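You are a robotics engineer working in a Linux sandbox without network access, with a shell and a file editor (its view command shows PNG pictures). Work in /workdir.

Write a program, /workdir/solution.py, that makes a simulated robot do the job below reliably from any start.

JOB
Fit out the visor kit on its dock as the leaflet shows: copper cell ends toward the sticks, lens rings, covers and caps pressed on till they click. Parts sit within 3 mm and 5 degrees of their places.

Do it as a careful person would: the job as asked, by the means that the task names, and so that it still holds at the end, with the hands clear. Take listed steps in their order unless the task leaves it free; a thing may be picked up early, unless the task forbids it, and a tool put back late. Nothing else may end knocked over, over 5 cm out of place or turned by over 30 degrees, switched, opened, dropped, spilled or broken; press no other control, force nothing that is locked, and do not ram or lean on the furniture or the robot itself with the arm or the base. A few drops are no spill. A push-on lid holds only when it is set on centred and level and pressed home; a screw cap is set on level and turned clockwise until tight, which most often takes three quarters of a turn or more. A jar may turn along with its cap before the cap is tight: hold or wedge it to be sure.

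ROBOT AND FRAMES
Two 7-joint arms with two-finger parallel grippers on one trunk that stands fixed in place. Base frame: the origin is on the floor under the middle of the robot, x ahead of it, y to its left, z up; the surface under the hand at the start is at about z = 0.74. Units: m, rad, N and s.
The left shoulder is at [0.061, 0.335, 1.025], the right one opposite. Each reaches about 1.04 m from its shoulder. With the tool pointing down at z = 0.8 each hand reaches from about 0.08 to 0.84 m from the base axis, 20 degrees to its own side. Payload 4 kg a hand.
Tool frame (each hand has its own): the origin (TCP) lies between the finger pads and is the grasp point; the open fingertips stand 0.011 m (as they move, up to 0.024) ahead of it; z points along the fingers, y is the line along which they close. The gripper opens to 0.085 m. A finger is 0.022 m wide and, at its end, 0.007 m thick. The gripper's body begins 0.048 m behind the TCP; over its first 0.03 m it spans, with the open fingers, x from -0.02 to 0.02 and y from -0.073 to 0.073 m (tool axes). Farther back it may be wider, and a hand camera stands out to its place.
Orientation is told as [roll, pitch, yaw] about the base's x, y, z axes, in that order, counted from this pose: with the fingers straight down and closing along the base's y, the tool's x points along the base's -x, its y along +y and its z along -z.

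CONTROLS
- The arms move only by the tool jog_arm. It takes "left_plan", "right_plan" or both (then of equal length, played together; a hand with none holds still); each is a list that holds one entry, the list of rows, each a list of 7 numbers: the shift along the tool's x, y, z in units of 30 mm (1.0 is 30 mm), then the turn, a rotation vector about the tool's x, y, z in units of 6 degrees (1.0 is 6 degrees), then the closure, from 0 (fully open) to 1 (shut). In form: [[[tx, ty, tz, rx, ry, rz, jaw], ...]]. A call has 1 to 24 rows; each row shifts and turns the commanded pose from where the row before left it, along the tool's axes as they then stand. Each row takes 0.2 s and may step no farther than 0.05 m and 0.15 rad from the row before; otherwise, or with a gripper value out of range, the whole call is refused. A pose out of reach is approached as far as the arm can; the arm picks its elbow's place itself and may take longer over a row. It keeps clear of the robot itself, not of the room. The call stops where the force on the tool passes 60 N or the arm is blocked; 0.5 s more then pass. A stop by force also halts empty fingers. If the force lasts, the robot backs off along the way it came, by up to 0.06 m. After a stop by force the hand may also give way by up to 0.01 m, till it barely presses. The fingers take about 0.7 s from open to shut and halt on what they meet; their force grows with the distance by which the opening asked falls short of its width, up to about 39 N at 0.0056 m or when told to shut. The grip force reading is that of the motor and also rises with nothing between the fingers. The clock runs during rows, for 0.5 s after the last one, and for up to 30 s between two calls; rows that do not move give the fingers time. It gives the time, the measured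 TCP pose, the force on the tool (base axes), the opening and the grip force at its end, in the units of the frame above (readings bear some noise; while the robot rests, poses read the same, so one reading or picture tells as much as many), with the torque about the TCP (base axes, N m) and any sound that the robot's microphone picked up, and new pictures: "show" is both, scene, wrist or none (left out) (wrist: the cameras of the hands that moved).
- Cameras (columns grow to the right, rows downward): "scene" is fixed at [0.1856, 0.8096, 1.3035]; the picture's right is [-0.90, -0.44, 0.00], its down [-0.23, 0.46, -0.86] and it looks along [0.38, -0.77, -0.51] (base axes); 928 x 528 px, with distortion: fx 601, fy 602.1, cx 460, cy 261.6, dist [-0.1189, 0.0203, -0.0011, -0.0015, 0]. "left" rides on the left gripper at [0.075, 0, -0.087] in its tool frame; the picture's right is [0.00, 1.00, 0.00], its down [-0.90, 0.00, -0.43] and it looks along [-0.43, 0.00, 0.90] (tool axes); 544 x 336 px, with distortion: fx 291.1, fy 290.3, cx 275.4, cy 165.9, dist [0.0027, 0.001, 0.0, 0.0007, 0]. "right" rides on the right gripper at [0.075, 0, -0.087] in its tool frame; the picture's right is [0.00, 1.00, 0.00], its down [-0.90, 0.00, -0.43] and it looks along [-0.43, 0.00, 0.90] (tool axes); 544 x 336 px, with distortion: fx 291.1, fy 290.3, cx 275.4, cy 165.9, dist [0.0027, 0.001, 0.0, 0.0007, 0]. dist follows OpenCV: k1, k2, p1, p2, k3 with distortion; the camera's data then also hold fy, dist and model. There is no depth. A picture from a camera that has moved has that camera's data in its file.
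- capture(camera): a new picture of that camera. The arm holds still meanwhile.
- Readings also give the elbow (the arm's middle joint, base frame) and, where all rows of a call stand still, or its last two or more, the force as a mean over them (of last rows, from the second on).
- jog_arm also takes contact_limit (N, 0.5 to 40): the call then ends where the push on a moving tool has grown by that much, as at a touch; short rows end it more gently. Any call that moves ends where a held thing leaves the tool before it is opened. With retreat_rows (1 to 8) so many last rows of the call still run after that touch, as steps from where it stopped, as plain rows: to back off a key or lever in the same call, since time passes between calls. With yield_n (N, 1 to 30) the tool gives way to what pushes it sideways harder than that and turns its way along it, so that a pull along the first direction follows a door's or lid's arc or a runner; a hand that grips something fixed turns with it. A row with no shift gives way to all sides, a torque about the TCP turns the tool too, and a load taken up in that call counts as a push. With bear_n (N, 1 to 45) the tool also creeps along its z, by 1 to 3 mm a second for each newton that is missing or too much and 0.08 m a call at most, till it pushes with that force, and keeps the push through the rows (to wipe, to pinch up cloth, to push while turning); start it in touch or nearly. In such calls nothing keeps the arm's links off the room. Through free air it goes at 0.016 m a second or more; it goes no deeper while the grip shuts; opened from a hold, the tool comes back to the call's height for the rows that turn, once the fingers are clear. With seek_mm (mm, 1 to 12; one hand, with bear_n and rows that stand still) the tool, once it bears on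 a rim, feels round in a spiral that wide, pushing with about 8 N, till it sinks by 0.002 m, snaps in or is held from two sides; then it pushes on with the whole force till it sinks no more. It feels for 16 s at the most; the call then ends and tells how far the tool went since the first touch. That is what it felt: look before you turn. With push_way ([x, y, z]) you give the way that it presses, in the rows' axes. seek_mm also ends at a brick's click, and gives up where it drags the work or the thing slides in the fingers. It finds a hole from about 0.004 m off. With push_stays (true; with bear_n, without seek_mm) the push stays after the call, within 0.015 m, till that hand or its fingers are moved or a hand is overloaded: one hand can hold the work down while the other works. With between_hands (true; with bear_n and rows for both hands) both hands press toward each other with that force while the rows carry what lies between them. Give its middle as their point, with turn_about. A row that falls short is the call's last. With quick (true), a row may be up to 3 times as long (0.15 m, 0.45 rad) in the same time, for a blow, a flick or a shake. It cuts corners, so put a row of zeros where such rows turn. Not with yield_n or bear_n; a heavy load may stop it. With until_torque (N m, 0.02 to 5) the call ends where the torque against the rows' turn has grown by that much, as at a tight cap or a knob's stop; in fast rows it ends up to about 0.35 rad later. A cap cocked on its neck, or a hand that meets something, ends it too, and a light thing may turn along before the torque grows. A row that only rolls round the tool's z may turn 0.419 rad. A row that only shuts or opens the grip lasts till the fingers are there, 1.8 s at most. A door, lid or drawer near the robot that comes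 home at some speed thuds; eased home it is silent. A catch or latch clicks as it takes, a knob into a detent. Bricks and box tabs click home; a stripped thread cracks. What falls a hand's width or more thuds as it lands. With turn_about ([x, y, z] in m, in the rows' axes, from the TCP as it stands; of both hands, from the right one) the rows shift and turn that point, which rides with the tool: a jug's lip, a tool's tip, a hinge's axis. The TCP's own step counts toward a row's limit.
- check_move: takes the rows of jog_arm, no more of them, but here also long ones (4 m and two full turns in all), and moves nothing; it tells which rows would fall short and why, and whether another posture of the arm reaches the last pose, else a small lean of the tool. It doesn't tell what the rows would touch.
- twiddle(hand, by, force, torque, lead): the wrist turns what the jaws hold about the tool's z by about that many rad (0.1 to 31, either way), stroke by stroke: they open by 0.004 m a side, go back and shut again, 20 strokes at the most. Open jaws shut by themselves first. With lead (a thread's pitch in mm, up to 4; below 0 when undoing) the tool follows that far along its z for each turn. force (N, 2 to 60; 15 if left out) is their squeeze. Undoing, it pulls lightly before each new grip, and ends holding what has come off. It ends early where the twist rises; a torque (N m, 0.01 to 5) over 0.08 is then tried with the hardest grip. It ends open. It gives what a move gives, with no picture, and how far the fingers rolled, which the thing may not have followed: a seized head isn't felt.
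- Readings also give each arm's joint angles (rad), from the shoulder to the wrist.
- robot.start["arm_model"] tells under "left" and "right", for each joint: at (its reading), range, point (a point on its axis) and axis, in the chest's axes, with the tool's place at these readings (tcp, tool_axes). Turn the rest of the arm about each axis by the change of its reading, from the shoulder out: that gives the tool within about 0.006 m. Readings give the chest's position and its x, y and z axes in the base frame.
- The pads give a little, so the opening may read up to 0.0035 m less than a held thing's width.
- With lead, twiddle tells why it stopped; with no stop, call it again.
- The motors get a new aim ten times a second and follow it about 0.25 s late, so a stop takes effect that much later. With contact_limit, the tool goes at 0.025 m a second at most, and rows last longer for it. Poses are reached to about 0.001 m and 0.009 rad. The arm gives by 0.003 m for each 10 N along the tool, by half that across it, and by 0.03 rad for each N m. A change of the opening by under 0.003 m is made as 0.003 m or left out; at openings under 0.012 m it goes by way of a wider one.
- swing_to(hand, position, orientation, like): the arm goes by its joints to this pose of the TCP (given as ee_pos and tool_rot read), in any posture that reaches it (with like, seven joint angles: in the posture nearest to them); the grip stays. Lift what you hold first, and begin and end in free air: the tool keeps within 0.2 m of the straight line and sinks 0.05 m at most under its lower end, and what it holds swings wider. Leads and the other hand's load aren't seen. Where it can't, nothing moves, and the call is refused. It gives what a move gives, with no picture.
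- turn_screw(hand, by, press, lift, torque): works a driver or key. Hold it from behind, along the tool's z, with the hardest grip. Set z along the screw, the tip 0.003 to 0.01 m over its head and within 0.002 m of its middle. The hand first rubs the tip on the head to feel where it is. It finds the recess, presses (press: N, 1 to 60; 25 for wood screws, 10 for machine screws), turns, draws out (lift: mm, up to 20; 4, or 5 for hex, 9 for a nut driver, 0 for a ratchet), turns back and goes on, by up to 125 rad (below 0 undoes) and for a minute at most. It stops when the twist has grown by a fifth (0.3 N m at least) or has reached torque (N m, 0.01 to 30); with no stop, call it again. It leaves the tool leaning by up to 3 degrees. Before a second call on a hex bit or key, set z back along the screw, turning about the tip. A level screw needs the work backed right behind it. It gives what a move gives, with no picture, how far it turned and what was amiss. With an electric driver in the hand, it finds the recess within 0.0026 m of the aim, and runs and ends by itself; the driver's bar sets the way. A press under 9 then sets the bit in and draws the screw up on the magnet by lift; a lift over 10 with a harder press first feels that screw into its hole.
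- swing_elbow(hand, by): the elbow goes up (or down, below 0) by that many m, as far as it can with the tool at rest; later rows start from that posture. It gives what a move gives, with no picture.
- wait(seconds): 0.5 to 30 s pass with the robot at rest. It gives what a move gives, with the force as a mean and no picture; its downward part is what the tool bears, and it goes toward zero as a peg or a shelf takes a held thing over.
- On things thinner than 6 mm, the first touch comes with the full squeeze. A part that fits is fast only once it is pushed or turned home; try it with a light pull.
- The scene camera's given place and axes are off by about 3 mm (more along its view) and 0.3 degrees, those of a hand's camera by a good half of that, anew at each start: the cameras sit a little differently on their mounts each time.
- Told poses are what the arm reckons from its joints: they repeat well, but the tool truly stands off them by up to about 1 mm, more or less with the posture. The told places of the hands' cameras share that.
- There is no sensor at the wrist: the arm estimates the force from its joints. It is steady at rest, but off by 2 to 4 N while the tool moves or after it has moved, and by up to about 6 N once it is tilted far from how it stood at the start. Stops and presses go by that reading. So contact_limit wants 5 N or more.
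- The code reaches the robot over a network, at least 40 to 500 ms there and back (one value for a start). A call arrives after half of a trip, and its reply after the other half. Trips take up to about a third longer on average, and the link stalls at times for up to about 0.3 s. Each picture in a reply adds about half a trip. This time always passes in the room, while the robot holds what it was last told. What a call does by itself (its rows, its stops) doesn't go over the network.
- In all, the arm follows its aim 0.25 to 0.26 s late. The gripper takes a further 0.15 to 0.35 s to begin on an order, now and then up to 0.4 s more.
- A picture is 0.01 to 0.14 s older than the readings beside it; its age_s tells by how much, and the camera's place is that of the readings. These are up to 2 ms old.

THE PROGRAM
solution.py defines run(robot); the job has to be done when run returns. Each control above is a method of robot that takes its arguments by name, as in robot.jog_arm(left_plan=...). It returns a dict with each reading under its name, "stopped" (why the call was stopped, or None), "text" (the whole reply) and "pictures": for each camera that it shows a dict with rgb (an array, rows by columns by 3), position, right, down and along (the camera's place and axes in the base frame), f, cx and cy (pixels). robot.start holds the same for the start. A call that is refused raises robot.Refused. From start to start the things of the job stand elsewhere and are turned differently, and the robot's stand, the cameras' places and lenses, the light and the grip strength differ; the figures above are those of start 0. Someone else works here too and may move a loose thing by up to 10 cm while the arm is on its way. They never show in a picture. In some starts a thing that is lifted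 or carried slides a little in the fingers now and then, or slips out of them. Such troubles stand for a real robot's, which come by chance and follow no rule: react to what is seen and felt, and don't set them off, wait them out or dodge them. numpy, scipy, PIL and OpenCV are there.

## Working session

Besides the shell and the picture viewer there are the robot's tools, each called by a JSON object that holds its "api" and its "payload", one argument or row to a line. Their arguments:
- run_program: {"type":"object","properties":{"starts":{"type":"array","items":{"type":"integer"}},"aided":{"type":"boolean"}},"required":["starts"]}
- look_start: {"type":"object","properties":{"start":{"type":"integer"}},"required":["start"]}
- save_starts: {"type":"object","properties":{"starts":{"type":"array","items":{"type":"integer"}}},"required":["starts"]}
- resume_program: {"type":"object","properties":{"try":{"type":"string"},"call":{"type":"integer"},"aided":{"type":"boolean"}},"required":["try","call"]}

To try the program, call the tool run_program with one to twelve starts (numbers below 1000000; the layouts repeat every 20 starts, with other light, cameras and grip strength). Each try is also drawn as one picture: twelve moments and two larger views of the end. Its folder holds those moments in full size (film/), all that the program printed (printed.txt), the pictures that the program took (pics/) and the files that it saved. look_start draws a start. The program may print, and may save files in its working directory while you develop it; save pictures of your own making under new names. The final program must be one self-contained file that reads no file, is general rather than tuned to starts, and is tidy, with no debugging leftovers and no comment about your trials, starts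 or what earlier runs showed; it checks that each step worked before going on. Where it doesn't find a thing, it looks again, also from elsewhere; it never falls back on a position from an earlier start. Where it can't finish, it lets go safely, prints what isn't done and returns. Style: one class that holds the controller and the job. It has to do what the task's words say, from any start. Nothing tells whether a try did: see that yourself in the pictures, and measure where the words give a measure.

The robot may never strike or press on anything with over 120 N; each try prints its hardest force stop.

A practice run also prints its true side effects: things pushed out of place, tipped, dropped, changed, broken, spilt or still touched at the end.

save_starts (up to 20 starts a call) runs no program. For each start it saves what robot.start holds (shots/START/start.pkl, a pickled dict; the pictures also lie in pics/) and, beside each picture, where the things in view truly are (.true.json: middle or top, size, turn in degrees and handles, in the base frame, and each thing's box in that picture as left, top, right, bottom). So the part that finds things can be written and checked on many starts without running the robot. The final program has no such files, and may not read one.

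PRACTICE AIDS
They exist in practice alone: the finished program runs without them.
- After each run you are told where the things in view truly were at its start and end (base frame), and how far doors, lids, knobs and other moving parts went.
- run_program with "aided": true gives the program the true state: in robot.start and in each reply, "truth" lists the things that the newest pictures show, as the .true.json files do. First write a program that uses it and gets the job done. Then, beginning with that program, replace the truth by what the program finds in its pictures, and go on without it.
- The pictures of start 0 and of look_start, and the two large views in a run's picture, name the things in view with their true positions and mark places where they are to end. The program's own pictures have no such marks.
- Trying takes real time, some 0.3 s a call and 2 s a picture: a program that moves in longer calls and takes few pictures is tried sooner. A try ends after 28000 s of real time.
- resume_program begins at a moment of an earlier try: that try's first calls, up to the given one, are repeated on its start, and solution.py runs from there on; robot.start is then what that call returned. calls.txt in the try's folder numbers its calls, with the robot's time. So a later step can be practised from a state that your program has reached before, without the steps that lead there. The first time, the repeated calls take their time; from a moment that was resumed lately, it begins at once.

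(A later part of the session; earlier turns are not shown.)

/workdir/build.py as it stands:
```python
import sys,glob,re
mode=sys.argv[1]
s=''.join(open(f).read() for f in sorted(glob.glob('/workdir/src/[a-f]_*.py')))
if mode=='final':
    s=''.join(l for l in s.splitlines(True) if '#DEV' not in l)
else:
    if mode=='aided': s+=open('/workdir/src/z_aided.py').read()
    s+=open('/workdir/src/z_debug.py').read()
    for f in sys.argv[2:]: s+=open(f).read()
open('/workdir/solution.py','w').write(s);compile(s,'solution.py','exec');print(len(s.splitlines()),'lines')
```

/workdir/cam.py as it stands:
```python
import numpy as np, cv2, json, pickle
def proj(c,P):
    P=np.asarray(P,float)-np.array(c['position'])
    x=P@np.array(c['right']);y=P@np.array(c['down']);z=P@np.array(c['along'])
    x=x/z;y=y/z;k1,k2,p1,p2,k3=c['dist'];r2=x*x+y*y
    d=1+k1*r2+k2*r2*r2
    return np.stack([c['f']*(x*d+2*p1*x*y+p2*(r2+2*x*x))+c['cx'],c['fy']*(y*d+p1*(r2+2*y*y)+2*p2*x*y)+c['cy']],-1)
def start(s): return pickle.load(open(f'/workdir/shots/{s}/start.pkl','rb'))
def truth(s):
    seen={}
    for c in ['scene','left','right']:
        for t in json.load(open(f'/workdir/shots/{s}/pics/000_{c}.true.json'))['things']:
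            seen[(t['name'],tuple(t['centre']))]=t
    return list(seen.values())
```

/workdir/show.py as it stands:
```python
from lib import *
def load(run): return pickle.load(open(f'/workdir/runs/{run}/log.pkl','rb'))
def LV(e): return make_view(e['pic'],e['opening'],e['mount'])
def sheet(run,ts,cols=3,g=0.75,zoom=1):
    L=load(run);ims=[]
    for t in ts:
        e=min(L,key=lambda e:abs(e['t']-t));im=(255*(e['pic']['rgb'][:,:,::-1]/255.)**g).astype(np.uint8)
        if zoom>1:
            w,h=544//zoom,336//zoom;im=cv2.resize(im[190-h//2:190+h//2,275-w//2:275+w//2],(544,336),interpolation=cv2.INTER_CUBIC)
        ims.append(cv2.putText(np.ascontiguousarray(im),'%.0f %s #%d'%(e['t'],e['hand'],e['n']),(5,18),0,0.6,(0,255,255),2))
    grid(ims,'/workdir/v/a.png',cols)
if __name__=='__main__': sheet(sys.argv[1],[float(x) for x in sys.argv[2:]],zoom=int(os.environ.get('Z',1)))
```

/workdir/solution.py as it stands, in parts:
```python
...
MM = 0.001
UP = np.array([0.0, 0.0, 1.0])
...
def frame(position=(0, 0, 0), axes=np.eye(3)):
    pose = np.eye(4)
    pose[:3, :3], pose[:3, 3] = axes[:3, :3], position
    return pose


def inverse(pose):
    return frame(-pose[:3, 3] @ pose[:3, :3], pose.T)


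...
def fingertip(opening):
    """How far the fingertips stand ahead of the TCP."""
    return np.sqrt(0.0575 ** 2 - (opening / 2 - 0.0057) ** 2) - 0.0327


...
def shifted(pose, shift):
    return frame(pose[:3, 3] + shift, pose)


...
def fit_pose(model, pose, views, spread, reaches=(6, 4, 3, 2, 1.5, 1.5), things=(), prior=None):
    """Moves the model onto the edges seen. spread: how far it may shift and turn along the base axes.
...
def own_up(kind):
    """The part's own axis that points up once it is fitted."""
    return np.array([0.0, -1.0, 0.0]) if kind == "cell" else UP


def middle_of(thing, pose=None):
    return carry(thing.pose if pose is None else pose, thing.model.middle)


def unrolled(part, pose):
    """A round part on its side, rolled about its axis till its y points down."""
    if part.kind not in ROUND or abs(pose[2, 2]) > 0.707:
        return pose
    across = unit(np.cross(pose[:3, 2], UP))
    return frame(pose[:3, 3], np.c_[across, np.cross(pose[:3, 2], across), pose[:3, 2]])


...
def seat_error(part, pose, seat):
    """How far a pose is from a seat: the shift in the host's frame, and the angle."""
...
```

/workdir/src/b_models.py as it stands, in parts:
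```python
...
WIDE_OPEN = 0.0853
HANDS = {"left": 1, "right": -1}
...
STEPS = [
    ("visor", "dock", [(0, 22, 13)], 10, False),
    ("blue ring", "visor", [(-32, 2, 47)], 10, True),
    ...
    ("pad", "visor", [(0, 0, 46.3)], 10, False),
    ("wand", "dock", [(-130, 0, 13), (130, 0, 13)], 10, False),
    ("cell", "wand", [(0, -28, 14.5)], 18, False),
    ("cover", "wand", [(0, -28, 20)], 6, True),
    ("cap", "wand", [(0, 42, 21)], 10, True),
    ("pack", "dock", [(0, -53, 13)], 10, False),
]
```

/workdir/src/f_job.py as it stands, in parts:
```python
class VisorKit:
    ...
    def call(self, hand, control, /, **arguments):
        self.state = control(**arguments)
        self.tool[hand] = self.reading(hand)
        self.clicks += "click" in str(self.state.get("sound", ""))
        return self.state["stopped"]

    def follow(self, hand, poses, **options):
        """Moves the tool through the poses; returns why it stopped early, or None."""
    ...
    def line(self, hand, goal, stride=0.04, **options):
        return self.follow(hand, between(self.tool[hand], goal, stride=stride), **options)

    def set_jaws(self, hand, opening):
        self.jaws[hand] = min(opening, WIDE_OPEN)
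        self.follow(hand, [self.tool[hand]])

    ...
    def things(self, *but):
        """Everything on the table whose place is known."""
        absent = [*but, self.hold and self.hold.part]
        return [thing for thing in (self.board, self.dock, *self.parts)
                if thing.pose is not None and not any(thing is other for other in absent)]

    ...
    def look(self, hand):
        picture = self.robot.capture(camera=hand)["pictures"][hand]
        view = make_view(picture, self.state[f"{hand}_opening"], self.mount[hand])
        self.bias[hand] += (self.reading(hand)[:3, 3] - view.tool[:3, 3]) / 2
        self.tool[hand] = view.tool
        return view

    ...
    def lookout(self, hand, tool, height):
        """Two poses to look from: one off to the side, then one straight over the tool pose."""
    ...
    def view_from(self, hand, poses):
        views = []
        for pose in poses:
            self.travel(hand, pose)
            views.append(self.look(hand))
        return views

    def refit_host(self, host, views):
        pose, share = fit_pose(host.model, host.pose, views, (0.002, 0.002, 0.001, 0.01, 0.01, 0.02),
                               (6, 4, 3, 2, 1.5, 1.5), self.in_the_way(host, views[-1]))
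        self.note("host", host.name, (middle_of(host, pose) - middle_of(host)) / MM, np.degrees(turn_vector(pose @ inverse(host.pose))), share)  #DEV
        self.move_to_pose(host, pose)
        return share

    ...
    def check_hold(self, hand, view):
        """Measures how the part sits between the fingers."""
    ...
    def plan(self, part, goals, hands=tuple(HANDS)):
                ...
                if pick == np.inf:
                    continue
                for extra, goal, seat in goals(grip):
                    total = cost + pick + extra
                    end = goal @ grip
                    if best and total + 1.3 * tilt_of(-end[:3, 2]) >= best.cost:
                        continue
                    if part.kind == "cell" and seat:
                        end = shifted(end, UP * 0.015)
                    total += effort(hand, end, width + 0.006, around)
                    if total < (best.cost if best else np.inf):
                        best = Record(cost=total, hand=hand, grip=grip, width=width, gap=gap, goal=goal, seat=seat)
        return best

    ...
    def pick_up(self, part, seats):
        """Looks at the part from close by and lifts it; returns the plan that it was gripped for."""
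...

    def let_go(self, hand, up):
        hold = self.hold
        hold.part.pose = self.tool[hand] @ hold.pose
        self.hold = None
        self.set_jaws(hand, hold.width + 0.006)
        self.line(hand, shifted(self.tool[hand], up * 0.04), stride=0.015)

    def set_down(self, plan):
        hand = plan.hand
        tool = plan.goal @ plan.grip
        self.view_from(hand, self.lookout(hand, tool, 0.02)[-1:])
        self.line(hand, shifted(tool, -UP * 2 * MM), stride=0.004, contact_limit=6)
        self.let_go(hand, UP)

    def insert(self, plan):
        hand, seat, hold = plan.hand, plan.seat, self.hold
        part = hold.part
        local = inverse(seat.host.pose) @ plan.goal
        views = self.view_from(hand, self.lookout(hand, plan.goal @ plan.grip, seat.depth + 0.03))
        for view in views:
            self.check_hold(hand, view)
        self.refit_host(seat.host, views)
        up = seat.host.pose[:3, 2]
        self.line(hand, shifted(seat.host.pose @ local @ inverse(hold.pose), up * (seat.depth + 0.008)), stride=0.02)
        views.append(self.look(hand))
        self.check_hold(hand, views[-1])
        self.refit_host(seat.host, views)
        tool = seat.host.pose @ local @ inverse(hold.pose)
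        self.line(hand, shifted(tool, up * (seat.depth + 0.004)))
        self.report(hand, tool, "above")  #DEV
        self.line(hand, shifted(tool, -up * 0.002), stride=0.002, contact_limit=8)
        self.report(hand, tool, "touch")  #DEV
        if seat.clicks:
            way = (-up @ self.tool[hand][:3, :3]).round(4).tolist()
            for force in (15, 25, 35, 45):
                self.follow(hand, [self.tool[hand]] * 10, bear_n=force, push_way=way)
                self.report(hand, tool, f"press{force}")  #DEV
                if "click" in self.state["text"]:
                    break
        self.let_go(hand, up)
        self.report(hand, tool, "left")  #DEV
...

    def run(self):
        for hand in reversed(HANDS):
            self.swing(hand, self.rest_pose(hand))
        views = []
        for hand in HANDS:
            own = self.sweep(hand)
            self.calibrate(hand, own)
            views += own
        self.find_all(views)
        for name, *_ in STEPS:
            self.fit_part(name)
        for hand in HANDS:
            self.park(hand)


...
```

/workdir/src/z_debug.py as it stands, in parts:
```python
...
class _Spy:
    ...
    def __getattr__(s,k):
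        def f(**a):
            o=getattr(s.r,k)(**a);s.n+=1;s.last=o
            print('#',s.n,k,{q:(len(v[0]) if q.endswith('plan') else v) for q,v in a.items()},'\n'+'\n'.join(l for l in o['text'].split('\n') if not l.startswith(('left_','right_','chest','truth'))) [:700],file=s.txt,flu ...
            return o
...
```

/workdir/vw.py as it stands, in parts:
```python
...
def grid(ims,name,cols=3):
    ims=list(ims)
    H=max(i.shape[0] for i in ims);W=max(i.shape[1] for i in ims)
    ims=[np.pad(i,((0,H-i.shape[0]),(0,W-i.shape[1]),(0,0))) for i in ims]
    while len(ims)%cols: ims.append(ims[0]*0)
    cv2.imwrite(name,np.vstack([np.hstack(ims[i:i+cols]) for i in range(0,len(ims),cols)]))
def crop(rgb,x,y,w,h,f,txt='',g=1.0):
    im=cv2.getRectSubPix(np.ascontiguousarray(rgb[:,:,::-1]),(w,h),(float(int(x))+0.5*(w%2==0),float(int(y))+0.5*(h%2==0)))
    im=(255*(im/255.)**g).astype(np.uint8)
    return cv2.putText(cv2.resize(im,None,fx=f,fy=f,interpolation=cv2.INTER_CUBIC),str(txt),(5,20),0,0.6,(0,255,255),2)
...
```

View /workdir/v/a.png

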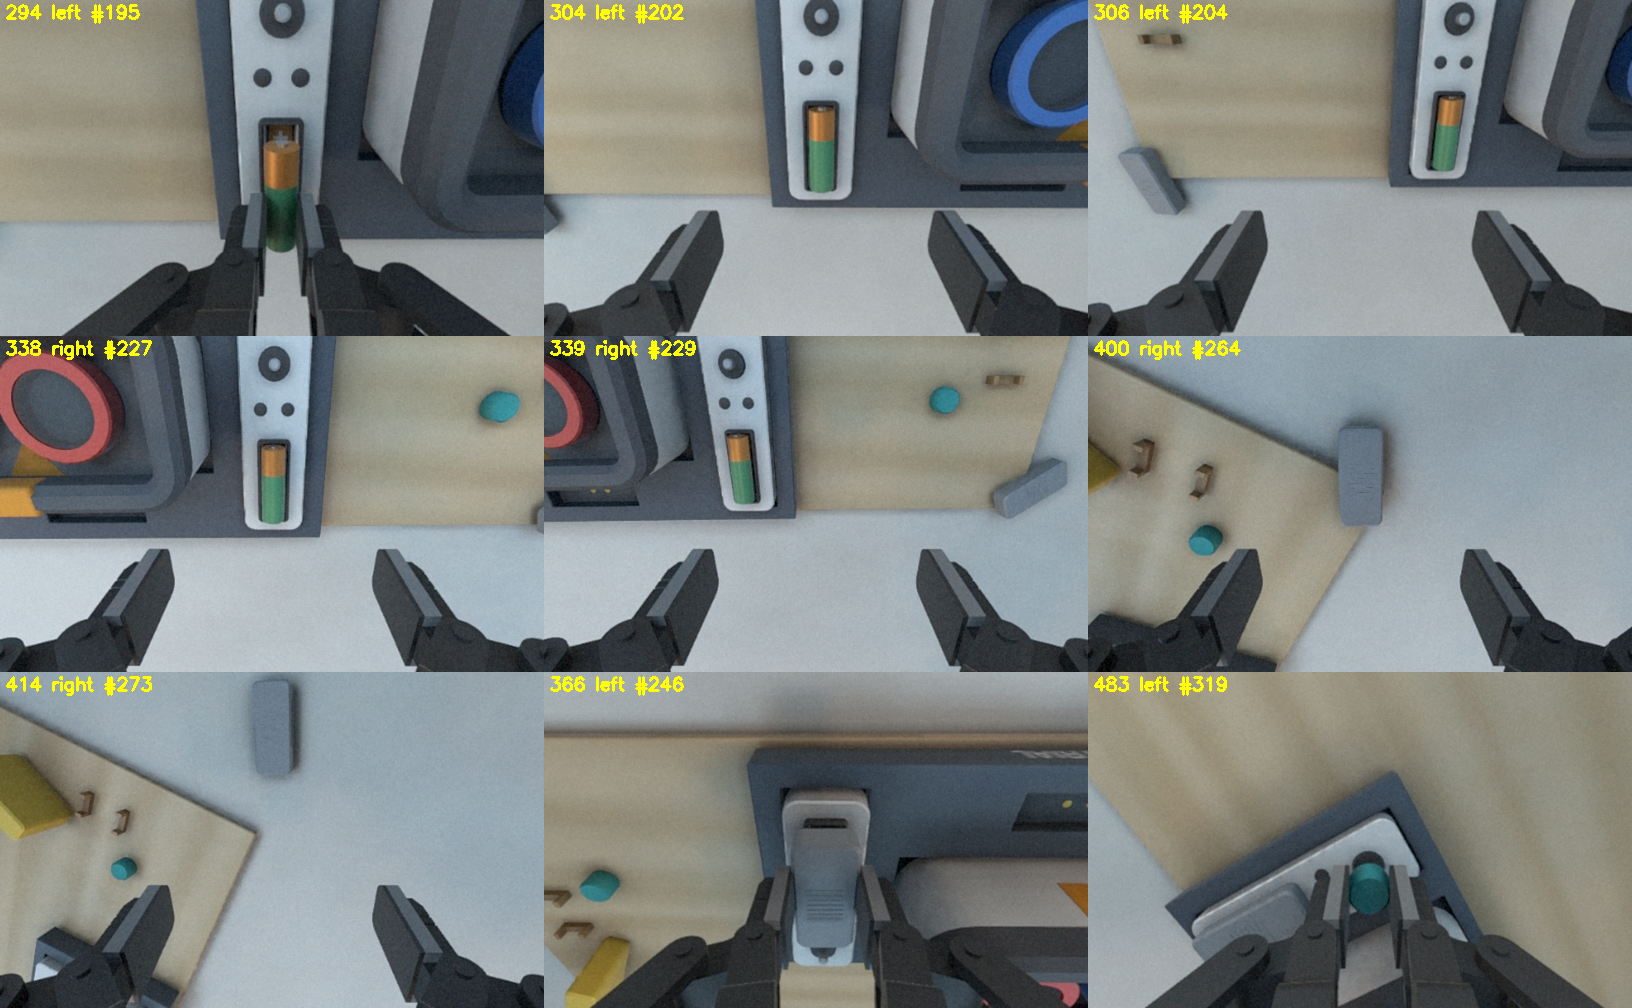

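```bash
cd /workdir; cat > t.py <<'EOF'
from show import *
from vw import crop
L=load('010_start1')
for e in L:
    if e['n'] in(204,229,246,319):
        print(e['n'],[(t['name'],t['centre'],t['yaw'],t['tilt'],t['foot_top_z']) for t in e['truth'] if t['name'] in('battery cell','control wand')])
ims=[]
for n,x,y in((202,277,140),(227,273,140),(264,272,140),(246,282,200)):
    e=[e for e in L if e['n']==n][0];ims.append(crop(e['pic']['rgb'],x,y,80,130,5,n,0.7))
grid(ims,'v/a.png',4)
EOF
python3 t.py
cat > e1.py <<'EOF'
def run(robot):
    h='right'
    def p(tag,o): print(tag,o['t'],o[h+'_ee_pos'],o[h+'_contact_force'],o[h+'_opening'],o['stopped'],o.get('heard'))
    p('start',robot.start)
    j=lambda rows,**k: robot.jog_arm(right_plan=[rows],**k)
    p('bear',j([[0]*6+[1]]*10,bear_n=25,push_way=[0,0,1]))
    p('wait',robot.wait(seconds=1))
    p('still',j([[0]*6+[1]]))
    for i in range(3): p('up2',j([[0,0,-2/30,0,0,0,1]]))
    p('bear',j([[0]*6+[1]]*10,bear_n=35,push_way=[0,0,1]))
    p('open',j([[0]*6+[0.36]]))
    p('up10',j([[0,0,-1/3,0,0,0,0.36]]))
    p('up10',j([[0,0,-1/3,0,0,0,0.36]]))
    p('up10',j([[0,0,-1/3,0,0,0,0.36]]))
    p('up10',j([[0,0,-1/3,0,0,0,0.36]]))
EOF
cp e1.py solution.py
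```

```text
204 [('control wand', [0.627, 0.095, 0.778], -89.0, 0, [0.763, 0.794]), ('battery cell', [0.6, 0.094, 0.788], -89.0, 1, [0.781, 0.796]), ('control wand', [0.63, -0.166, 0.778], -90.0, 0, [0.763, 0.794]), ('battery cell', [0.633, -0.395, 0.756], -177.0, 0, [0.749, 0.763])]
229 [('control wand', [0.627, 0.095, 0.778], -89.0, 0, [0.763, 0.794]), ('battery cell', [0.6, 0.094, 0.788], -89.0, 1, [0.781, 0.796]), ('control wand', [0.629, -0.166, 0.778], -90.0, 0, [0.763, 0.794]), ('battery cell', [0.603, -0.165, 0.79], -90.0, 3, [0.783, 0.798])]
246 [('control wand', [0.627, 0.095, 0.778], -89.0, 0, [0.763, 0.794]), ('battery cell', [0.6, 0.094, 0.788], -89.0, 1, [0.781, 0.796]), ('control wand', [0.629, -0.166, 0.778], -90.0, 0, [0.763, 0.794]), ('battery cell', [0.603, -0.165, 0.79], -90.0, 3, [0.783, 0.798])]
319 [('control wand', [0.626, 0.094, 0.778], -89.0, 0, [0.763, 0.794]), ('battery cell', [0.599, 0.093, 0.784], -89.0, 0, [0.777, 0.791]), ('control wand', [0.63, -0.165, 0.778], -90.0, 0, [0.763, 0.794]), ('battery cell', [0.602, -0.166, 0.784], -90.0, 2, [0.777, 0.791])]
```

View /workdir/v/a.png

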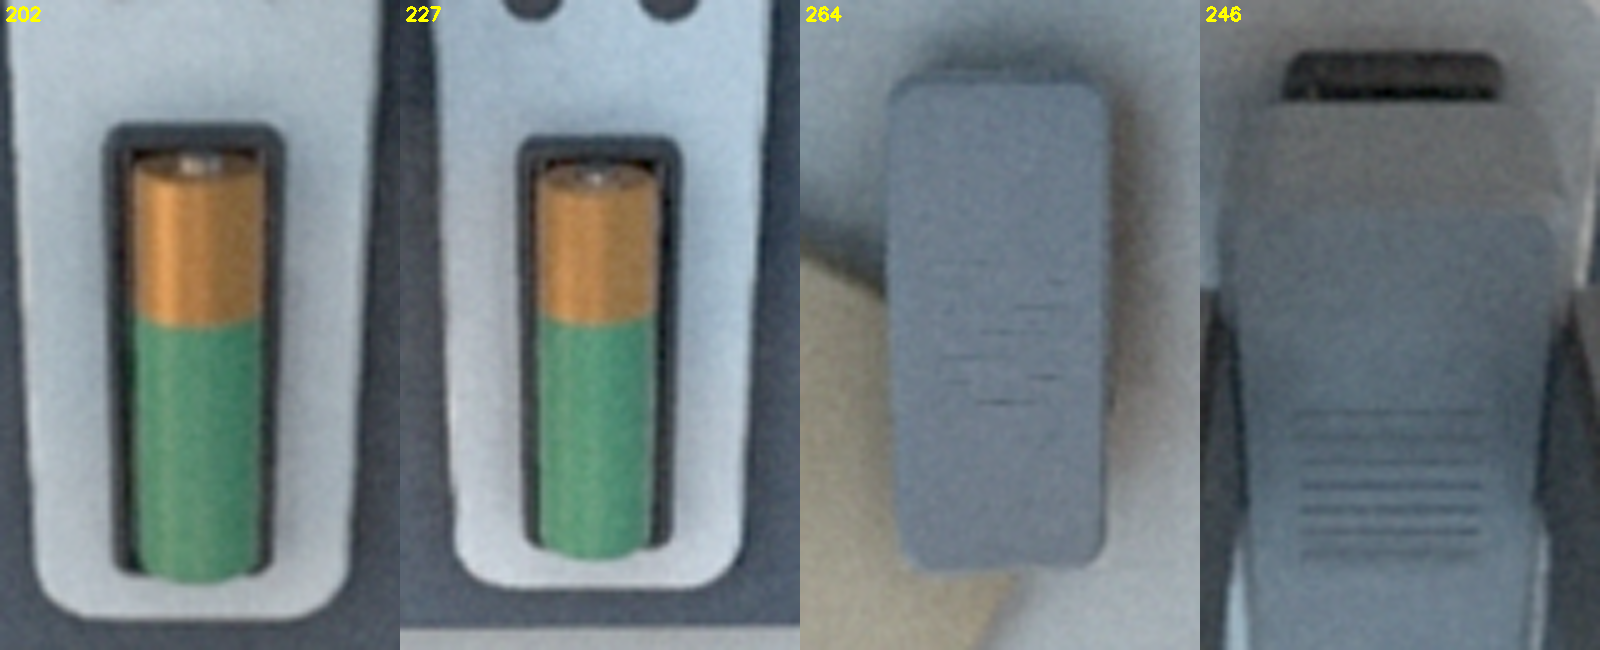

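{"api": "resume_program", "payload": {
  "try": "010_start1",
  "call": 64,
  "aided": true
}}

```text
start 1: the program ran to its end; ended at 122 s after 12 calls; force stops 0; side effects: none; picture: runs/011_start1/film.png
truly, at the start (base frame, m): charging dock middle [0.627, -0.036, 0.761], turned -89.0 degrees; trial visor middle [0.786, 0.071, 0.777], turned -89.0 degrees; face pad middle [0.788, -0.144, 0.762], turned -89.0 degrees; power pack middle [0.743, -0.35, 0.773], turned 154.0 degrees; control wand middle [0.618, 0.186, 0.764], turned -93.0 degrees; battery cell middle [0.751, 0.22, 0.756], turned -131.0 degrees; control wand middle [0.622, -0.258, 0.764], turned -85.0 degrees; battery cell middle [0.632, -0.395, 0.756], turned -177.0 degrees; blue lens ring middle [0.742, -0.285, 0.756], turned -89.0 degrees; cell cover middle [0.539, 0.331, 0.752], turned 96.0 degrees; stick cap middle [0.81, 0.202, 0.756], turned -1.0 degrees; red lens ring middle [0.792, 0.317, 0.756], turned 163.0 degrees; cell cover middle [0.57, -0.409, 0.754], turned 27.0 degrees; stick cap middle [0.646, -0.318, 0.756], turned 68.0 degrees
truly, at the end (base frame, m): charging dock middle [0.627, -0.036, 0.761], turned -89.0 degrees; trial visor middle [0.65, -0.035, 0.791], turned -90.0 degrees; face pad middle [0.788, -0.144, 0.762], turned -89.0 degrees; power pack middle [0.743, -0.35, 0.773], turned 154.0 degrees; control wand middle [0.618, 0.186, 0.764], turned -93.0 degrees; battery cell middle [0.752, 0.22, 0.756], turned -131.0 degrees; control wand middle [0.622, -0.258, 0.764], turned -85.0 degrees; battery cell middle [0.633, -0.395, 0.756], turned -177.0 degrees; blue lens ring middle [0.652, -0.003, 0.819], turned 15.0 degrees; cell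 cover middle [0.539, 0.331, 0.752], turned 97.0 degrees; stick cap middle [0.81, 0.202, 0.756], turned -1.0 degrees; red lens ring middle [0.793, 0.317, 0.756], turned 163.0 degrees; cell cover middle [0.571, -0.409, 0.754], turned 26.0 degrees; stick cap middle [0.646, -0.318, 0.756], turned 68.0 degrees; visor kit board middle [0.695, -0.035, 0.75], turned -89.0 degrees; visor kit leaflet middle [0.966, -0.039, 0.873], turned -91.0 degrees
start 104.9 [0.6513, -0.0032, 0.8375] [2.1, -1.5, 3.6] 0.0473 stopped in row 9 (right hand): the force on the tool changed by as much as was asked; the commanded pose now lies on the row's line, as far along as the tool got None
bear 107.7 [0.6511, -0.0032, 0.8361] [-4.6, -5.8, 24.6] 0.0473 None snap
wait 109.4 [0.6511, -0.0031, 0.8361] [-4.4, -5.7, 24.6] 0.0473 None None
still 110.3 [0.6512, -0.0031, 0.8361] [-4.5, -5.3, 24.6] 0.0473 None None
up2 111.2 [0.6512, -0.0031, 0.8361] [-3.2, -4.4, 22.1] 0.0473 None None
up2 112.2 [0.6512, -0.0031, 0.8361] [-2.6, -4.2, 19.5] 0.0473 None None
up2 113.1 [0.6512, -0.0031, 0.8361] [-1.8, -2.5, 16.7] 0.0473 None None
bear 115.8 [0.6515, -0.003, 0.8353] [-9.4, -7.8, 34.9] 0.0473 None None
open 117.9 [0.6514, -0.003, 0.8352] [1.7, -0.9, 1.6] 0.0544 None None
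up10 118.9 [0.6514, -0.0026, 0.8278] [-0.3, -1.3, 10.9] 0.0552 None None
up10 119.8 [0.6515, -0.0043, 0.8299] [1.3, -1.1, -1.3] 0.0544 None None
up10 120.8 [0.6507, -0.0037, 0.8402] [0.6, -1.2, -1.1] 0.0544 None None
up10 121.7 [0.6512, -0.0041, 0.8499] [1.9, -2.4, -1.4] 0.0544 None None
```

```bash
cd /workdir
python3 - <<'EOF'
s=open('/workdir/src/b_models.py').read()
s=s.replace('[(0, 22, 13)]','[(0, 22, 13.5)]').replace('2, 47)]','2, 49.2)]').replace('46.3)]','46.3)]').replace('[(-130, 0, 13), (130, 0, 13)]','[(-130, 0, 13.5), (130, 0, 13.5)]').replace('(0, -28, 20)]','(0, -28, 20.2)]').replace('(0, 42, 21)], 10','(0, 42, 23.4)], 7').replace('(0, -53, 13)]','(0, -53, 13.5)]').replace('49.2)], 10','49.2)], 8').replace('(0, -28, 14.5)], 18','(0, -28, 20.5)], 12')
open('/workdir/src/b_models.py','w').write(s)
s=open('/workdir/src/f_job.py').read()
s=s.replace('''"click" in str(self.state.get("sound", ""))''','''any(word in str(self.state.get("heard")) for word in ("snap", "click"))''')
s=s.replace("end = shifted(end, UP * 0.015)","end = shifted(end, UP * 0.01)")
a=s.index('    def let_go');b=s.index('    def run(self)')
s=s[:a]+'''    def let_go(self, hand, up):
        hold = self.hold
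        hold.part.pose = unrolled(hold.part, self.tool[hand] @ hold.pose)
        self.hold = None
        self.set_jaws(hand, hold.width + 0.006)
        self.line(hand, shifted(self.tool[hand], up * 0.045), stride=0.015)

    def set_down(self, plan):
        hand = plan.hand
        tool = plan.goal @ plan.grip
        self.view_from(hand, self.lookout(hand, tool, 0.02)[-1:])
        self.line(hand, shifted(tool, -UP * 2 * MM), stride=0.004, contact_limit=6)
        self.let_go(hand, UP)

    def bear(self, hand, up, force, **options):
        """Pushes against the direction up with a force in N."""
        way = (-up @ self.tool[hand][:3, :3]).round(4).tolist()
        self.follow(hand, [self.tool[hand]] * 9, bear_n=force, push_way=way, **options)

    def ease_off(self, hand, up):
        self.bear(hand, up, 6)
        self.line(hand, shifted(self.tool[hand], up * 3 * MM))

    def press(self, hand, seat, tool):
        """Presses the seated part home with the fingertips."""
        part, up = seat.part, seat.host.pose[:3, 2]
        opening = 0.034 if part.kind == "ring" else 0.0
        goal = seat.host.pose @ seat.poses[0]
        top = middle_of(part, goal) + up * abs(own_up(part.kind) @ part.model.half)
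        lean = np.arcsin(abs(tool[:3, 0] @ up))
        pinch = top + up * (6 * np.sin(lean) + 6 * np.cos(lean) + 5) * MM
        tool = frame(pinch - tool[:3, 2] * (fingertip(opening) - 0.011), tool)
        self.line(hand, shifted(tool, up * 0.03))
        self.set_jaws(hand, opening)
        self.line(hand, shifted(tool, up * 0.012))
        self.line(hand, tool, stride=0.003, contact_limit=8)
        self.report(hand, tool, "ftouch")  #DEV
        clicks = self.clicks
        for force in (10, 20, 30, 40) if part.kind == "cell" else (25, 35, 45):
            self.bear(hand, up, force)
            self.report(hand, tool, f"fpress{force}")  #DEV
            if self.clicks > clicks:
                break
        self.ease_off(hand, up)
        self.line(hand, shifted(self.tool[hand], up * 0.04))

    def insert(self, plan):
        hand, seat, hold = plan.hand, plan.seat, self.hold
        part = hold.part
        local = inverse(seat.host.pose) @ plan.goal
        views = self.view_from(hand, self.lookout(hand, plan.goal @ plan.grip, seat.depth + 0.03))
        for view in views:
            self.check_hold(hand, view)
        self.refit_host(seat.host, views)
        up = seat.host.pose[:3, 2]
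        self.line(hand, shifted(seat.host.pose @ local @ inverse(hold.pose), up * (seat.depth + 0.008)), stride=0.02)
        views.append(self.look(hand))
        self.check_hold(hand, views[-1])
        self.refit_host(seat.host, views)
        tool = seat.host.pose @ local @ inverse(hold.pose)
        self.line(hand, shifted(tool, up * (seat.depth + 0.004)))
        clicks = self.clicks
        self.line(hand, shifted(tool, -up * 0.002), stride=0.002, contact_limit=8)
        self.report(hand, tool, "touch")  #DEV
        for force in (12, 22, 32) if seat.clicks else (8,):
            if self.clicks == clicks:
                self.bear(hand, up, force)
                self.report(hand, tool, f"press{force}")  #DEV
        self.ease_off(hand, up)
        self.report(hand, tool, "eased")  #DEV
        self.let_go(hand, up)
        part.pose = seat.host.pose @ local
        part.seat, seat.part = seat, part
        if part.kind == "cell" or seat.clicks and self.clicks == clicks:
            self.press(hand, seat, tool)
        self.set_jaws(hand, WIDE_OPEN)
        views = self.view_from(hand, self.lookout(hand, tool, 0.06)[::-1])
        self.refit_host(seat.host, views)
        pose, share = fit_pose(part.model, part.pose, views, (0.003,) * 3 + (0.1,) * 3, things=self.things(part))
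        shift, angle = seat_error(part, pose, seat)
        self.note("seated", part.name, shift / MM, np.degrees(angle), share, self.clicks - clicks)  #DEV
        part.pose = pose
        seat.done = True

    def fit_part(self, name):
        for _ in range(8):
            seats = [seat for seat in self.seats if seat.name == name and not seat.done]
            parts = [part for part in self.parts if part.name == name and not part.seat]
            if not seats:
                return
            try:
                plan = self.pick_up(parts[0], seats)
                if plan.seat:
                    self.insert(plan)
                else:
                    self.set_down(plan)
            except RuntimeError as trouble:
                self.note("TROUBLE", trouble)  #DEV
                if self.hold:
                    hand = self.hold.hand
                    self.let_go(hand, UP)
                    self.look(hand)

'''+s[b:]
open('/workdir/src/f_job.py','w').write(s)
s=open('/workdir/src/z_debug.py').read()
s=s.replace("'\\n'+'\\n'.join(","[(h[0],o[h+'_ee_pos'],o[h+'_contact_force'],o[h+'_opening']) for h in HANDS if h+'_plan' in a],'\\n'+'\\n'.join(").replace("('left_','right_','chest','truth')","('left','right','chest','truth')")
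open('/workdir/src/z_debug.py','w').write(s)
EOF
python3 build.py aided
```

```text
1002 lines
```

{"api": "run_program", "payload": {
  "starts": [2,7,9,12,13,14,15,17],
  "aided": true
}}

```text
start 2: the program ran to its end; ended at 655 s after 431 calls; force stops 0; side effects: none; picture: runs/012_start2/film.png
truly, at the start (base frame, m): charging dock middle [0.491, 0.009, 0.759], turned -176.0 degrees; trial visor middle [0.741, 0.143, 0.777], turned -91.0 degrees; face pad middle [0.739, -0.072, 0.762], turned -91.0 degrees; power pack middle [0.793, -0.303, 0.773], turned -112.0 degrees; control wand middle [0.516, 0.299, 0.764], turned -45.0 degrees; battery cell middle [0.465, 0.162, 0.747], turned -138.0 degrees; control wand middle [0.57, -0.182, 0.764], turned -87.0 degrees; battery cell middle [0.724, -0.343, 0.753], turned -3.0 degrees; blue lens ring middle [0.69, -0.212, 0.756], turned -91.0 degrees; cell cover middle [0.57, 0.401, 0.755], turned 91.0 degrees; stick cap middle [0.799, 0.399, 0.756], turned 41.0 degrees; red lens ring middle [0.763, 0.324, 0.756], turned -126.0 degrees; cell cover middle [0.511, -0.304, 0.755], turned -177.0 degrees; stick cap middle [0.5, -0.125, 0.756], turned -135.0 degrees; visor kit board middle [0.648, 0.039, 0.75], turned -91.0 degrees
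truly, at the end (base frame, m): charging dock middle [0.492, 0.009, 0.759], turned -176.0 degrees; trial visor middle [0.493, -0.013, 0.789], turned -176.0 degrees; face pad middle [0.492, -0.014, 0.82], turned -176.0 degrees; power pack middle [0.488, 0.062, 0.785], turned 4.0 degrees; control wand middle [0.62, 0.019, 0.782], turned -176.0 degrees; control wand middle [0.361, -0.001, 0.771], turned -176.0 degrees; blue lens ring middle [0.524, -0.013, 0.818], turned -177.0 degrees; cell cover middle [0.618, 0.047, 0.792], turned -175.0 degrees; stick cap middle [0.364, -0.042, 0.785], turned -119.0 degrees; red lens ring middle [0.46, -0.018, 0.815], turned 67.0 degrees; cell cover middle [0.359, 0.027, 0.781], turned 4.0 degrees; stick cap middle [0.623, -0.023, 0.796], turned -55.0 degrees
real 722 cpu 14

start 7: the program ran to its end; ended at 726 s after 415 calls; force stops 0; side effects: none; picture: runs/012_start7/film.png
truly, at the start (base frame, m): charging dock middle [0.5, -0.004, 0.759], turned 9.0 degrees; trial visor middle [0.738, 0.177, 0.777], turned -91.0 degrees; face pad middle [0.735, -0.038, 0.762], turned -91.0 degrees; power pack middle [0.602, -0.223, 0.773], turned -8.0 degrees; control wand middle [0.573, 0.296, 0.764], turned -95.0 degrees; battery cell middle [0.693, 0.37, 0.756], turned 62.0 degrees; control wand middle [0.566, -0.148, 0.764], turned -87.0 degrees; battery cell middle [0.606, -0.281, 0.756], turned -113.0 degrees; blue lens ring middle [0.705, -0.178, 0.756], turned 53.0 degrees; cell cover middle [0.53, 0.36, 0.755], turned -92.0 degrees; stick cap middle [0.677, 0.302, 0.756], turned 109.0 degrees; red lens ring middle [0.501, 0.449, 0.752], turned -145.0 degrees; cell cover middle [0.501, -0.266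, 0.755], turned 59.0 degrees; stick cap middle [0.776, -0.287, 0.756], turned -61.0 degrees; visor kit board middle [0.645, 0.073, 0.75], turned -91.0 degrees
truly, at the end (base frame, m): charging dock middle [0.502, -0.003, 0.759], turned 9.0 degrees; trial visor middle [0.497, 0.018, 0.79], turned 9.0 degrees; face pad middle [0.496, 0.018, 0.82], turned 8.0 degrees; control wand middle [0.631, 0.017, 0.779], turned 9.0 degrees; control wand middle [0.373, -0.023, 0.775], turned 9.0 degrees; blue lens ring middle [0.465, 0.016, 0.816], turned 12.0 degrees; cell cover middle [0.635, -0.011, 0.789], turned 9.0 degrees; stick cap middle [0.624, 0.058, 0.793], turned 84.0 degrees; red lens ring middle [0.528, 0.025, 0.817], turned 169.0 degrees; cell cover middle [0.377, -0.051, 0.785], turned 9.0 degrees; stick cap middle [0.367, 0.018, 0.789], turned 94.0 degrees
real 781 cpu 14

start 9: the program ran to its end; ended at 743 s after 435 calls; force stops 0; side effects: none; picture: runs/012_start9/film.png
truly, at the start (base frame, m): charging dock middle [0.482, -0.041, 0.759], turned -3.0 degrees; trial visor middle [0.732, 0.077, 0.777], turned -90.0 degrees; face pad middle [0.732, -0.138, 0.762], turned -90.0 degrees; power pack middle [0.788, -0.316, 0.773], turned 163.0 degrees; control wand middle [0.506, 0.273, 0.764], turned -81.0 degrees; battery cell middle [0.79, 0.268, 0.756], turned 116.0 degrees; control wand middle [0.565, -0.25, 0.764], turned -86.0 degrees; battery cell middle [0.578, -0.354, 0.756], turned -15.0 degrees; blue lens ring middle [0.685, -0.278, 0.756], turned -90.0 degrees; cell cover middle [0.594, 0.35, 0.753], turned 141.0 degrees; stick cap middle [0.511, 0.191, 0.756], turned 140.0 degrees; red lens ring middle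 [0.699, 0.325, 0.756], turned -5.0 degrees; cell cover middle [0.5, -0.35, 0.755], turned -141.0 degrees; stick cap middle [0.678, -0.394, 0.756], turned -21.0 degrees; visor kit board middle [0.64, -0.028, 0.75], turned -90.0 degrees
truly, at the end (base frame, m): charging dock middle [0.482, -0.041, 0.759], turned -3.0 degrees; trial visor middle [0.482, -0.018, 0.789], turned -3.0 degrees; face pad middle [0.48, -0.021, 0.824], turned -3.0 degrees; power pack middle [0.479, -0.094, 0.785], turned 177.0 degrees; control wand middle [0.611, -0.047, 0.782], turned -3.0 degrees; control wand middle [0.352, -0.035, 0.771], turned -3.0 degrees; blue lens ring middle [0.449, -0.015, 0.815], turned -135.0 degrees; cell cover middle [0.35, -0.063, 0.781], turned 177.0 degrees; stick cap middle [0.354, 0.007, 0.785], turned 89.0 degrees; cell cover middle [0.609, -0.075, 0.792], turned 177.0 degrees; stick cap middle [0.612, -0.005, 0.796], turned -6.0 degrees
real 811 cpu 13

start 12: the program ran to its end; ended at 694 s after 430 calls; force stops 0; side effects: none; picture: runs/012_start12/film.png
truly, at the start (base frame, m): charging dock middle [0.487, -0.055, 0.759], turned 175.0 degrees; trial visor middle [0.687, 0.128, 0.777], turned -11.0 degrees; face pad middle [0.732, -0.088, 0.762], turned -90.0 degrees; power pack middle [0.785, -0.268, 0.773], turned -55.0 degrees; control wand middle [0.511, 0.153, 0.764], turned -137.0 degrees; battery cell middle [0.614, 0.37, 0.756], turned 84.0 degrees; control wand middle [0.565, -0.2, 0.764], turned -86.0 degrees; battery cell middle [0.62, -0.303, 0.761], turned 90.0 degrees; blue lens ring middle [0.688, -0.253, 0.756], turned -178.0 degrees; cell cover middle [0.482, 0.332, 0.752], turned 0.0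 degrees; stick cap middle [0.717, 0.253, 0.756], turned 81.0 degrees; red lens ring middle [0.796, 0.314, 0.754], turned 100.0 degrees; cell cover middle [0.498, -0.349, 0.753], turned -4.0 degrees; stick cap middle [0.752, -0.343, 0.756], turned 117.0 degrees; visor kit board middle [0.64, 0.022, 0.75], turned -90.0 degrees
truly, at the end (base frame, m): charging dock middle [0.487, -0.055, 0.759], turned 175.0 degrees; trial visor middle [0.484, -0.077, 0.789], turned 175.0 degrees; face pad middle [0.483, -0.077, 0.82], turned 175.0 degrees; power pack middle [0.491, -0.002, 0.785], turned -5.0 degrees; control wand middle [0.615, -0.067, 0.782], turned 175.0 degrees; control wand middle [0.358, -0.044, 0.771], turned 175.0 degrees; blue lens ring middle [0.514, -0.082, 0.818], turned -180.0 degrees; cell cover middle [0.36, -0.016, 0.781], turned 175.0 degrees; stick cap middle [0.353, -0.086, 0.785], turned 37.0 degrees; red lens ring middle [0.45, -0.077, 0.815], turned -38.0 degrees; cell cover middle [0.617, -0.039, 0.793], turned -5.0 degrees; stick cap middle [0.611, -0.108, 0.796], turned 99.0 degrees
real 753 cpu 13

start 13: the program ran to its end; ended at 606 s after 437 calls; force stops 0; side effects: none; picture: runs/012_start13/film.png
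truly, at the start (base frame, m): charging dock middle [0.628, -0.013, 0.761], turned -89.0 degrees; trial visor middle [0.787, 0.094, 0.777], turned -89.0 degrees; face pad middle [0.789, -0.121, 0.762], turned -89.0 degrees; power pack middle [0.534, -0.373, 0.764], turned 92.0 degrees; control wand middle [0.543, 0.207, 0.765], turned 104.0 degrees; battery cell middle [0.756, 0.306, 0.756], turned 68.0 degrees; control wand middle [0.623, -0.235, 0.764], turned -85.0 degrees; battery cell middle [0.603, -0.3, 0.756], turned -131.0 degrees; blue lens ring middle [0.744, -0.261, 0.756], turned -89.0 degrees; cell cover middle [0.544, 0.301, 0.755], turned -137.0 degrees; stick cap middle [0.718, 0.22, 0.756], turned 179.0 degrees; red lens ring middle [0.823, 0.305, 0.756], turned -86.0 degrees; cell cover middle [0.624, -0.378, 0.755], turned 9.0 degrees; stick cap middle [0.829, -0.255, 0.756], turned -73.0 degrees; visor kit board middle [0.696, -0.012, 0.75], turned -89.0 degrees
truly, at the end (base frame, m): charging dock middle [0.63, -0.013, 0.761], turned -89.0 degrees; trial visor middle [0.652, -0.013, 0.791], turned -89.0 degrees; face pad middle [0.653, -0.013, 0.822], turned -89.0 degrees; power pack middle [0.577, -0.013, 0.787], turned 91.0 degrees; control wand middle [0.632, -0.143, 0.778], turned -89.0 degrees; control wand middle [0.628, 0.116, 0.778], turned -89.0 degrees; blue lens ring middle [0.654, 0.019, 0.819], turned 11.0 degrees; cell cover middle [0.6, 0.116, 0.789], turned -89.0 degrees; stick cap middle [0.67, 0.117, 0.793], turned 48.0 degrees; red lens ring middle [0.655, -0.045, 0.819], turned 167.0 degrees; cell cover middle [0.604, -0.144, 0.789], turned 90.0 degrees
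real 681 cpu 13

start 14: the program ran to its end; ended at 667 s after 408 calls; force stops 0; side effects: none; picture: runs/012_start14/film.png
truly, at the start (base frame, m): charging dock middle [0.502, 0.069, 0.76], turned -128.0 degrees; trial visor middle [0.732, 0.127, 0.777], turned -90.0 degrees; face pad middle [0.732, -0.088, 0.762], turned -90.0 degrees; power pack middle [0.693, -0.3, 0.773], turned -145.0 degrees; control wand middle [0.581, 0.309, 0.764], turned -106.0 degrees; battery cell middle [0.588, 0.38, 0.756], turned 100.0 degrees; control wand middle [0.565, -0.2, 0.764], turned -86.0 degrees; battery cell middle [0.786, -0.296, 0.756], turned -178.0 degrees; blue lens ring middle [0.685, -0.228, 0.756], turned -90.0 degrees; cell cover middle [0.675, 0.398, 0.753], turned 107.0 degrees; stick cap middle [0.499, 0.388, 0.756], turned -103.0 degrees; red lens ring middle [0.763, 0.294, 0.756], turned -83.0 degrees; cell cover middle [0.548, -0.337, 0.755], turned -115.0 degrees; stick cap middle [0.539, -0.252, 0.756], turned 130.0 degrees; visor kit board middle [0.64, 0.022, 0.75], turned -90.0 degrees
truly, at the end (base frame, m): charging dock middle [0.503, 0.069, 0.76], turned -128.0 degrees; trial visor middle [0.519, 0.056, 0.791], turned -128.0 degrees; face pad middle [0.517, 0.056, 0.821], turned -128.0 degrees; power pack middle [0.46, 0.101, 0.784], turned 53.0 degrees; control wand middle [0.581, 0.172, 0.78], turned -127.0 degrees; control wand middle [0.423, -0.034, 0.774], turned -128.0 degrees; battery cell middle [0.786, -0.296, 0.756], turned -178.0 degrees; blue lens ring middle [0.539, 0.08, 0.819], turned -129.0 degrees; cell cover middle [0.558, 0.189, 0.791], turned -127.0 degrees; stick cap middle [0.456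, -0.06, 0.79], turned 156.0 degrees; red lens ring middle [0.5, 0.029, 0.817], turned 108.0 degrees; cell cover middle [0.4, -0.017, 0.783], turned 52.0 degrees; stick cap middle [0.613, 0.146, 0.796], turned -158.0 degrees
real 737 cpu 19

start 15: the program ran to its end; ended at 615 s after 432 calls; force stops 0; side effects: none; picture: runs/012_start15/film.png
truly, at the start (base frame, m): charging dock middle [0.493, -0.037, 0.759], turned 83.0 degrees; trial visor middle [0.732, 0.077, 0.777], turned -90.0 degrees; face pad middle [0.732, -0.138, 0.762], turned -90.0 degrees; power pack middle [0.768, -0.261, 0.773], turned -10.0 degrees; control wand middle [0.565, 0.194, 0.764], turned -94.0 degrees; battery cell middle [0.699, 0.347, 0.755], turned -2.0 degrees; control wand middle [0.503, -0.267, 0.764], turned -89.0 degrees; battery cell middle [0.622, -0.421, 0.747], turned -100.0 degrees; blue lens ring middle [0.685, -0.278, 0.756], turned -90.0 degrees; cell cover middle [0.531, 0.34, 0.755], turned 162.0 degrees; stick cap middle [0.777, 0.299, 0.756], turned -72.0 degrees; red lens ring middle [0.686, 0.23, 0.756], turned -118.0 degrees; cell cover middle [0.519, -0.337, 0.755], turned -57.0 degrees; stick cap middle [0.781, -0.379, 0.756], turned 25.0 degrees; visor kit board middle [0.64, -0.028, 0.75], turned -90.0 degrees
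truly, at the end (base frame, m): charging dock middle [0.495, -0.037, 0.759], turned 83.0 degrees; trial visor middle [0.471, -0.034, 0.788], turned 83.0 degrees; face pad middle [0.469, -0.034, 0.819], turned 84.0 degrees; power pack middle [0.546, -0.044, 0.788], turned -97.0 degrees; control wand middle [0.478, -0.166, 0.776], turned 82.0 degrees; control wand middle [0.509, 0.092, 0.777], turned 83.0 degrees; blue lens ring middle [0.464, -0.066, 0.815], turned -51.0 degrees; cell cover middle [0.539, 0.088, 0.792], turned 83.0 degrees; stick cap middle [0.467, 0.096, 0.79], turned 144.0 degrees; red lens ring middle [0.471, -0.002, 0.816], turned 158.0 degrees; cell cover middle [0.505, -0.17, 0.788], turned -97.0 degrees; stick cap middle [0.436, -0.161, 0.788], turned 157.0 degrees
real 706 cpu 13

start 17: the program ran to its end; ended at 734 s after 440 calls; force stops 0; side effects: none; picture: runs/012_start17/film.png
truly, at the start (base frame, m): charging dock middle [0.569, 0.093, 0.761], turned -91.0 degrees; trial visor middle [0.73, 0.197, 0.777], turned -91.0 degrees; face pad middle [0.728, -0.018, 0.762], turned -91.0 degrees; power pack middle [0.71, -0.218, 0.773], turned -21.0 degrees; control wand middle [0.564, 0.315, 0.764], turned -95.0 degrees; battery cell middle [0.798, 0.379, 0.754], turned 87.0 degrees; control wand middle [0.62, -0.156, 0.764], turned -163.0 degrees; battery cell middle [0.607, -0.277, 0.756], turned 157.0 degrees; blue lens ring middle [0.766, -0.283, 0.754], turned 92.0 degrees; cell cover middle [0.556, 0.433, 0.755], turned 171.0 degrees; stick cap middle [0.786, 0.333, 0.756], turned -90.0 degrees; red lens ring middle [0.705, 0.36, 0.756], turned 15.0 degrees; cell cover middle [0.533, -0.141,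 0.755], turned 133.0 degrees; stick cap middle [0.699, -0.155, 0.756], turned 95.0 degrees; visor kit board middle [0.637, 0.092, 0.75], turned -91.0 degrees
truly, at the end (base frame, m): charging dock middle [0.57, 0.092, 0.761], turned -90.0 degrees; trial visor middle [0.593, 0.092, 0.791], turned -90.0 degrees; face pad middle [0.592, 0.092, 0.822], turned -91.0 degrees; power pack middle [0.518, 0.092, 0.787], turned -90.0 degrees; control wand middle [0.572, 0.222, 0.778], turned -90.0 degrees; control wand middle [0.57, -0.039, 0.778], turned -90.0 degrees; battery cell middle [0.784, -0.388, 0.747], turned -32.0 degrees; blue lens ring middle [0.595, 0.124, 0.819], turned -165.0 degrees; cell cover middle [0.542, -0.038, 0.789], turned -90.0 degrees; stick cap middle [0.612, -0.039, 0.793], turned -31.0 degrees; red lens ring middle [0.594, 0.06, 0.819], turned -47.0 degrees; cell cover middle [0.544, 0.223, 0.789], turned 90.0 degrees; stick cap middle [0.614, 0.222, 0.793], turned -167.0 degrees; visor kit board middle [0.638, 0.092, 0.75], turned -90.0 degrees
real 774 cpu 18
```

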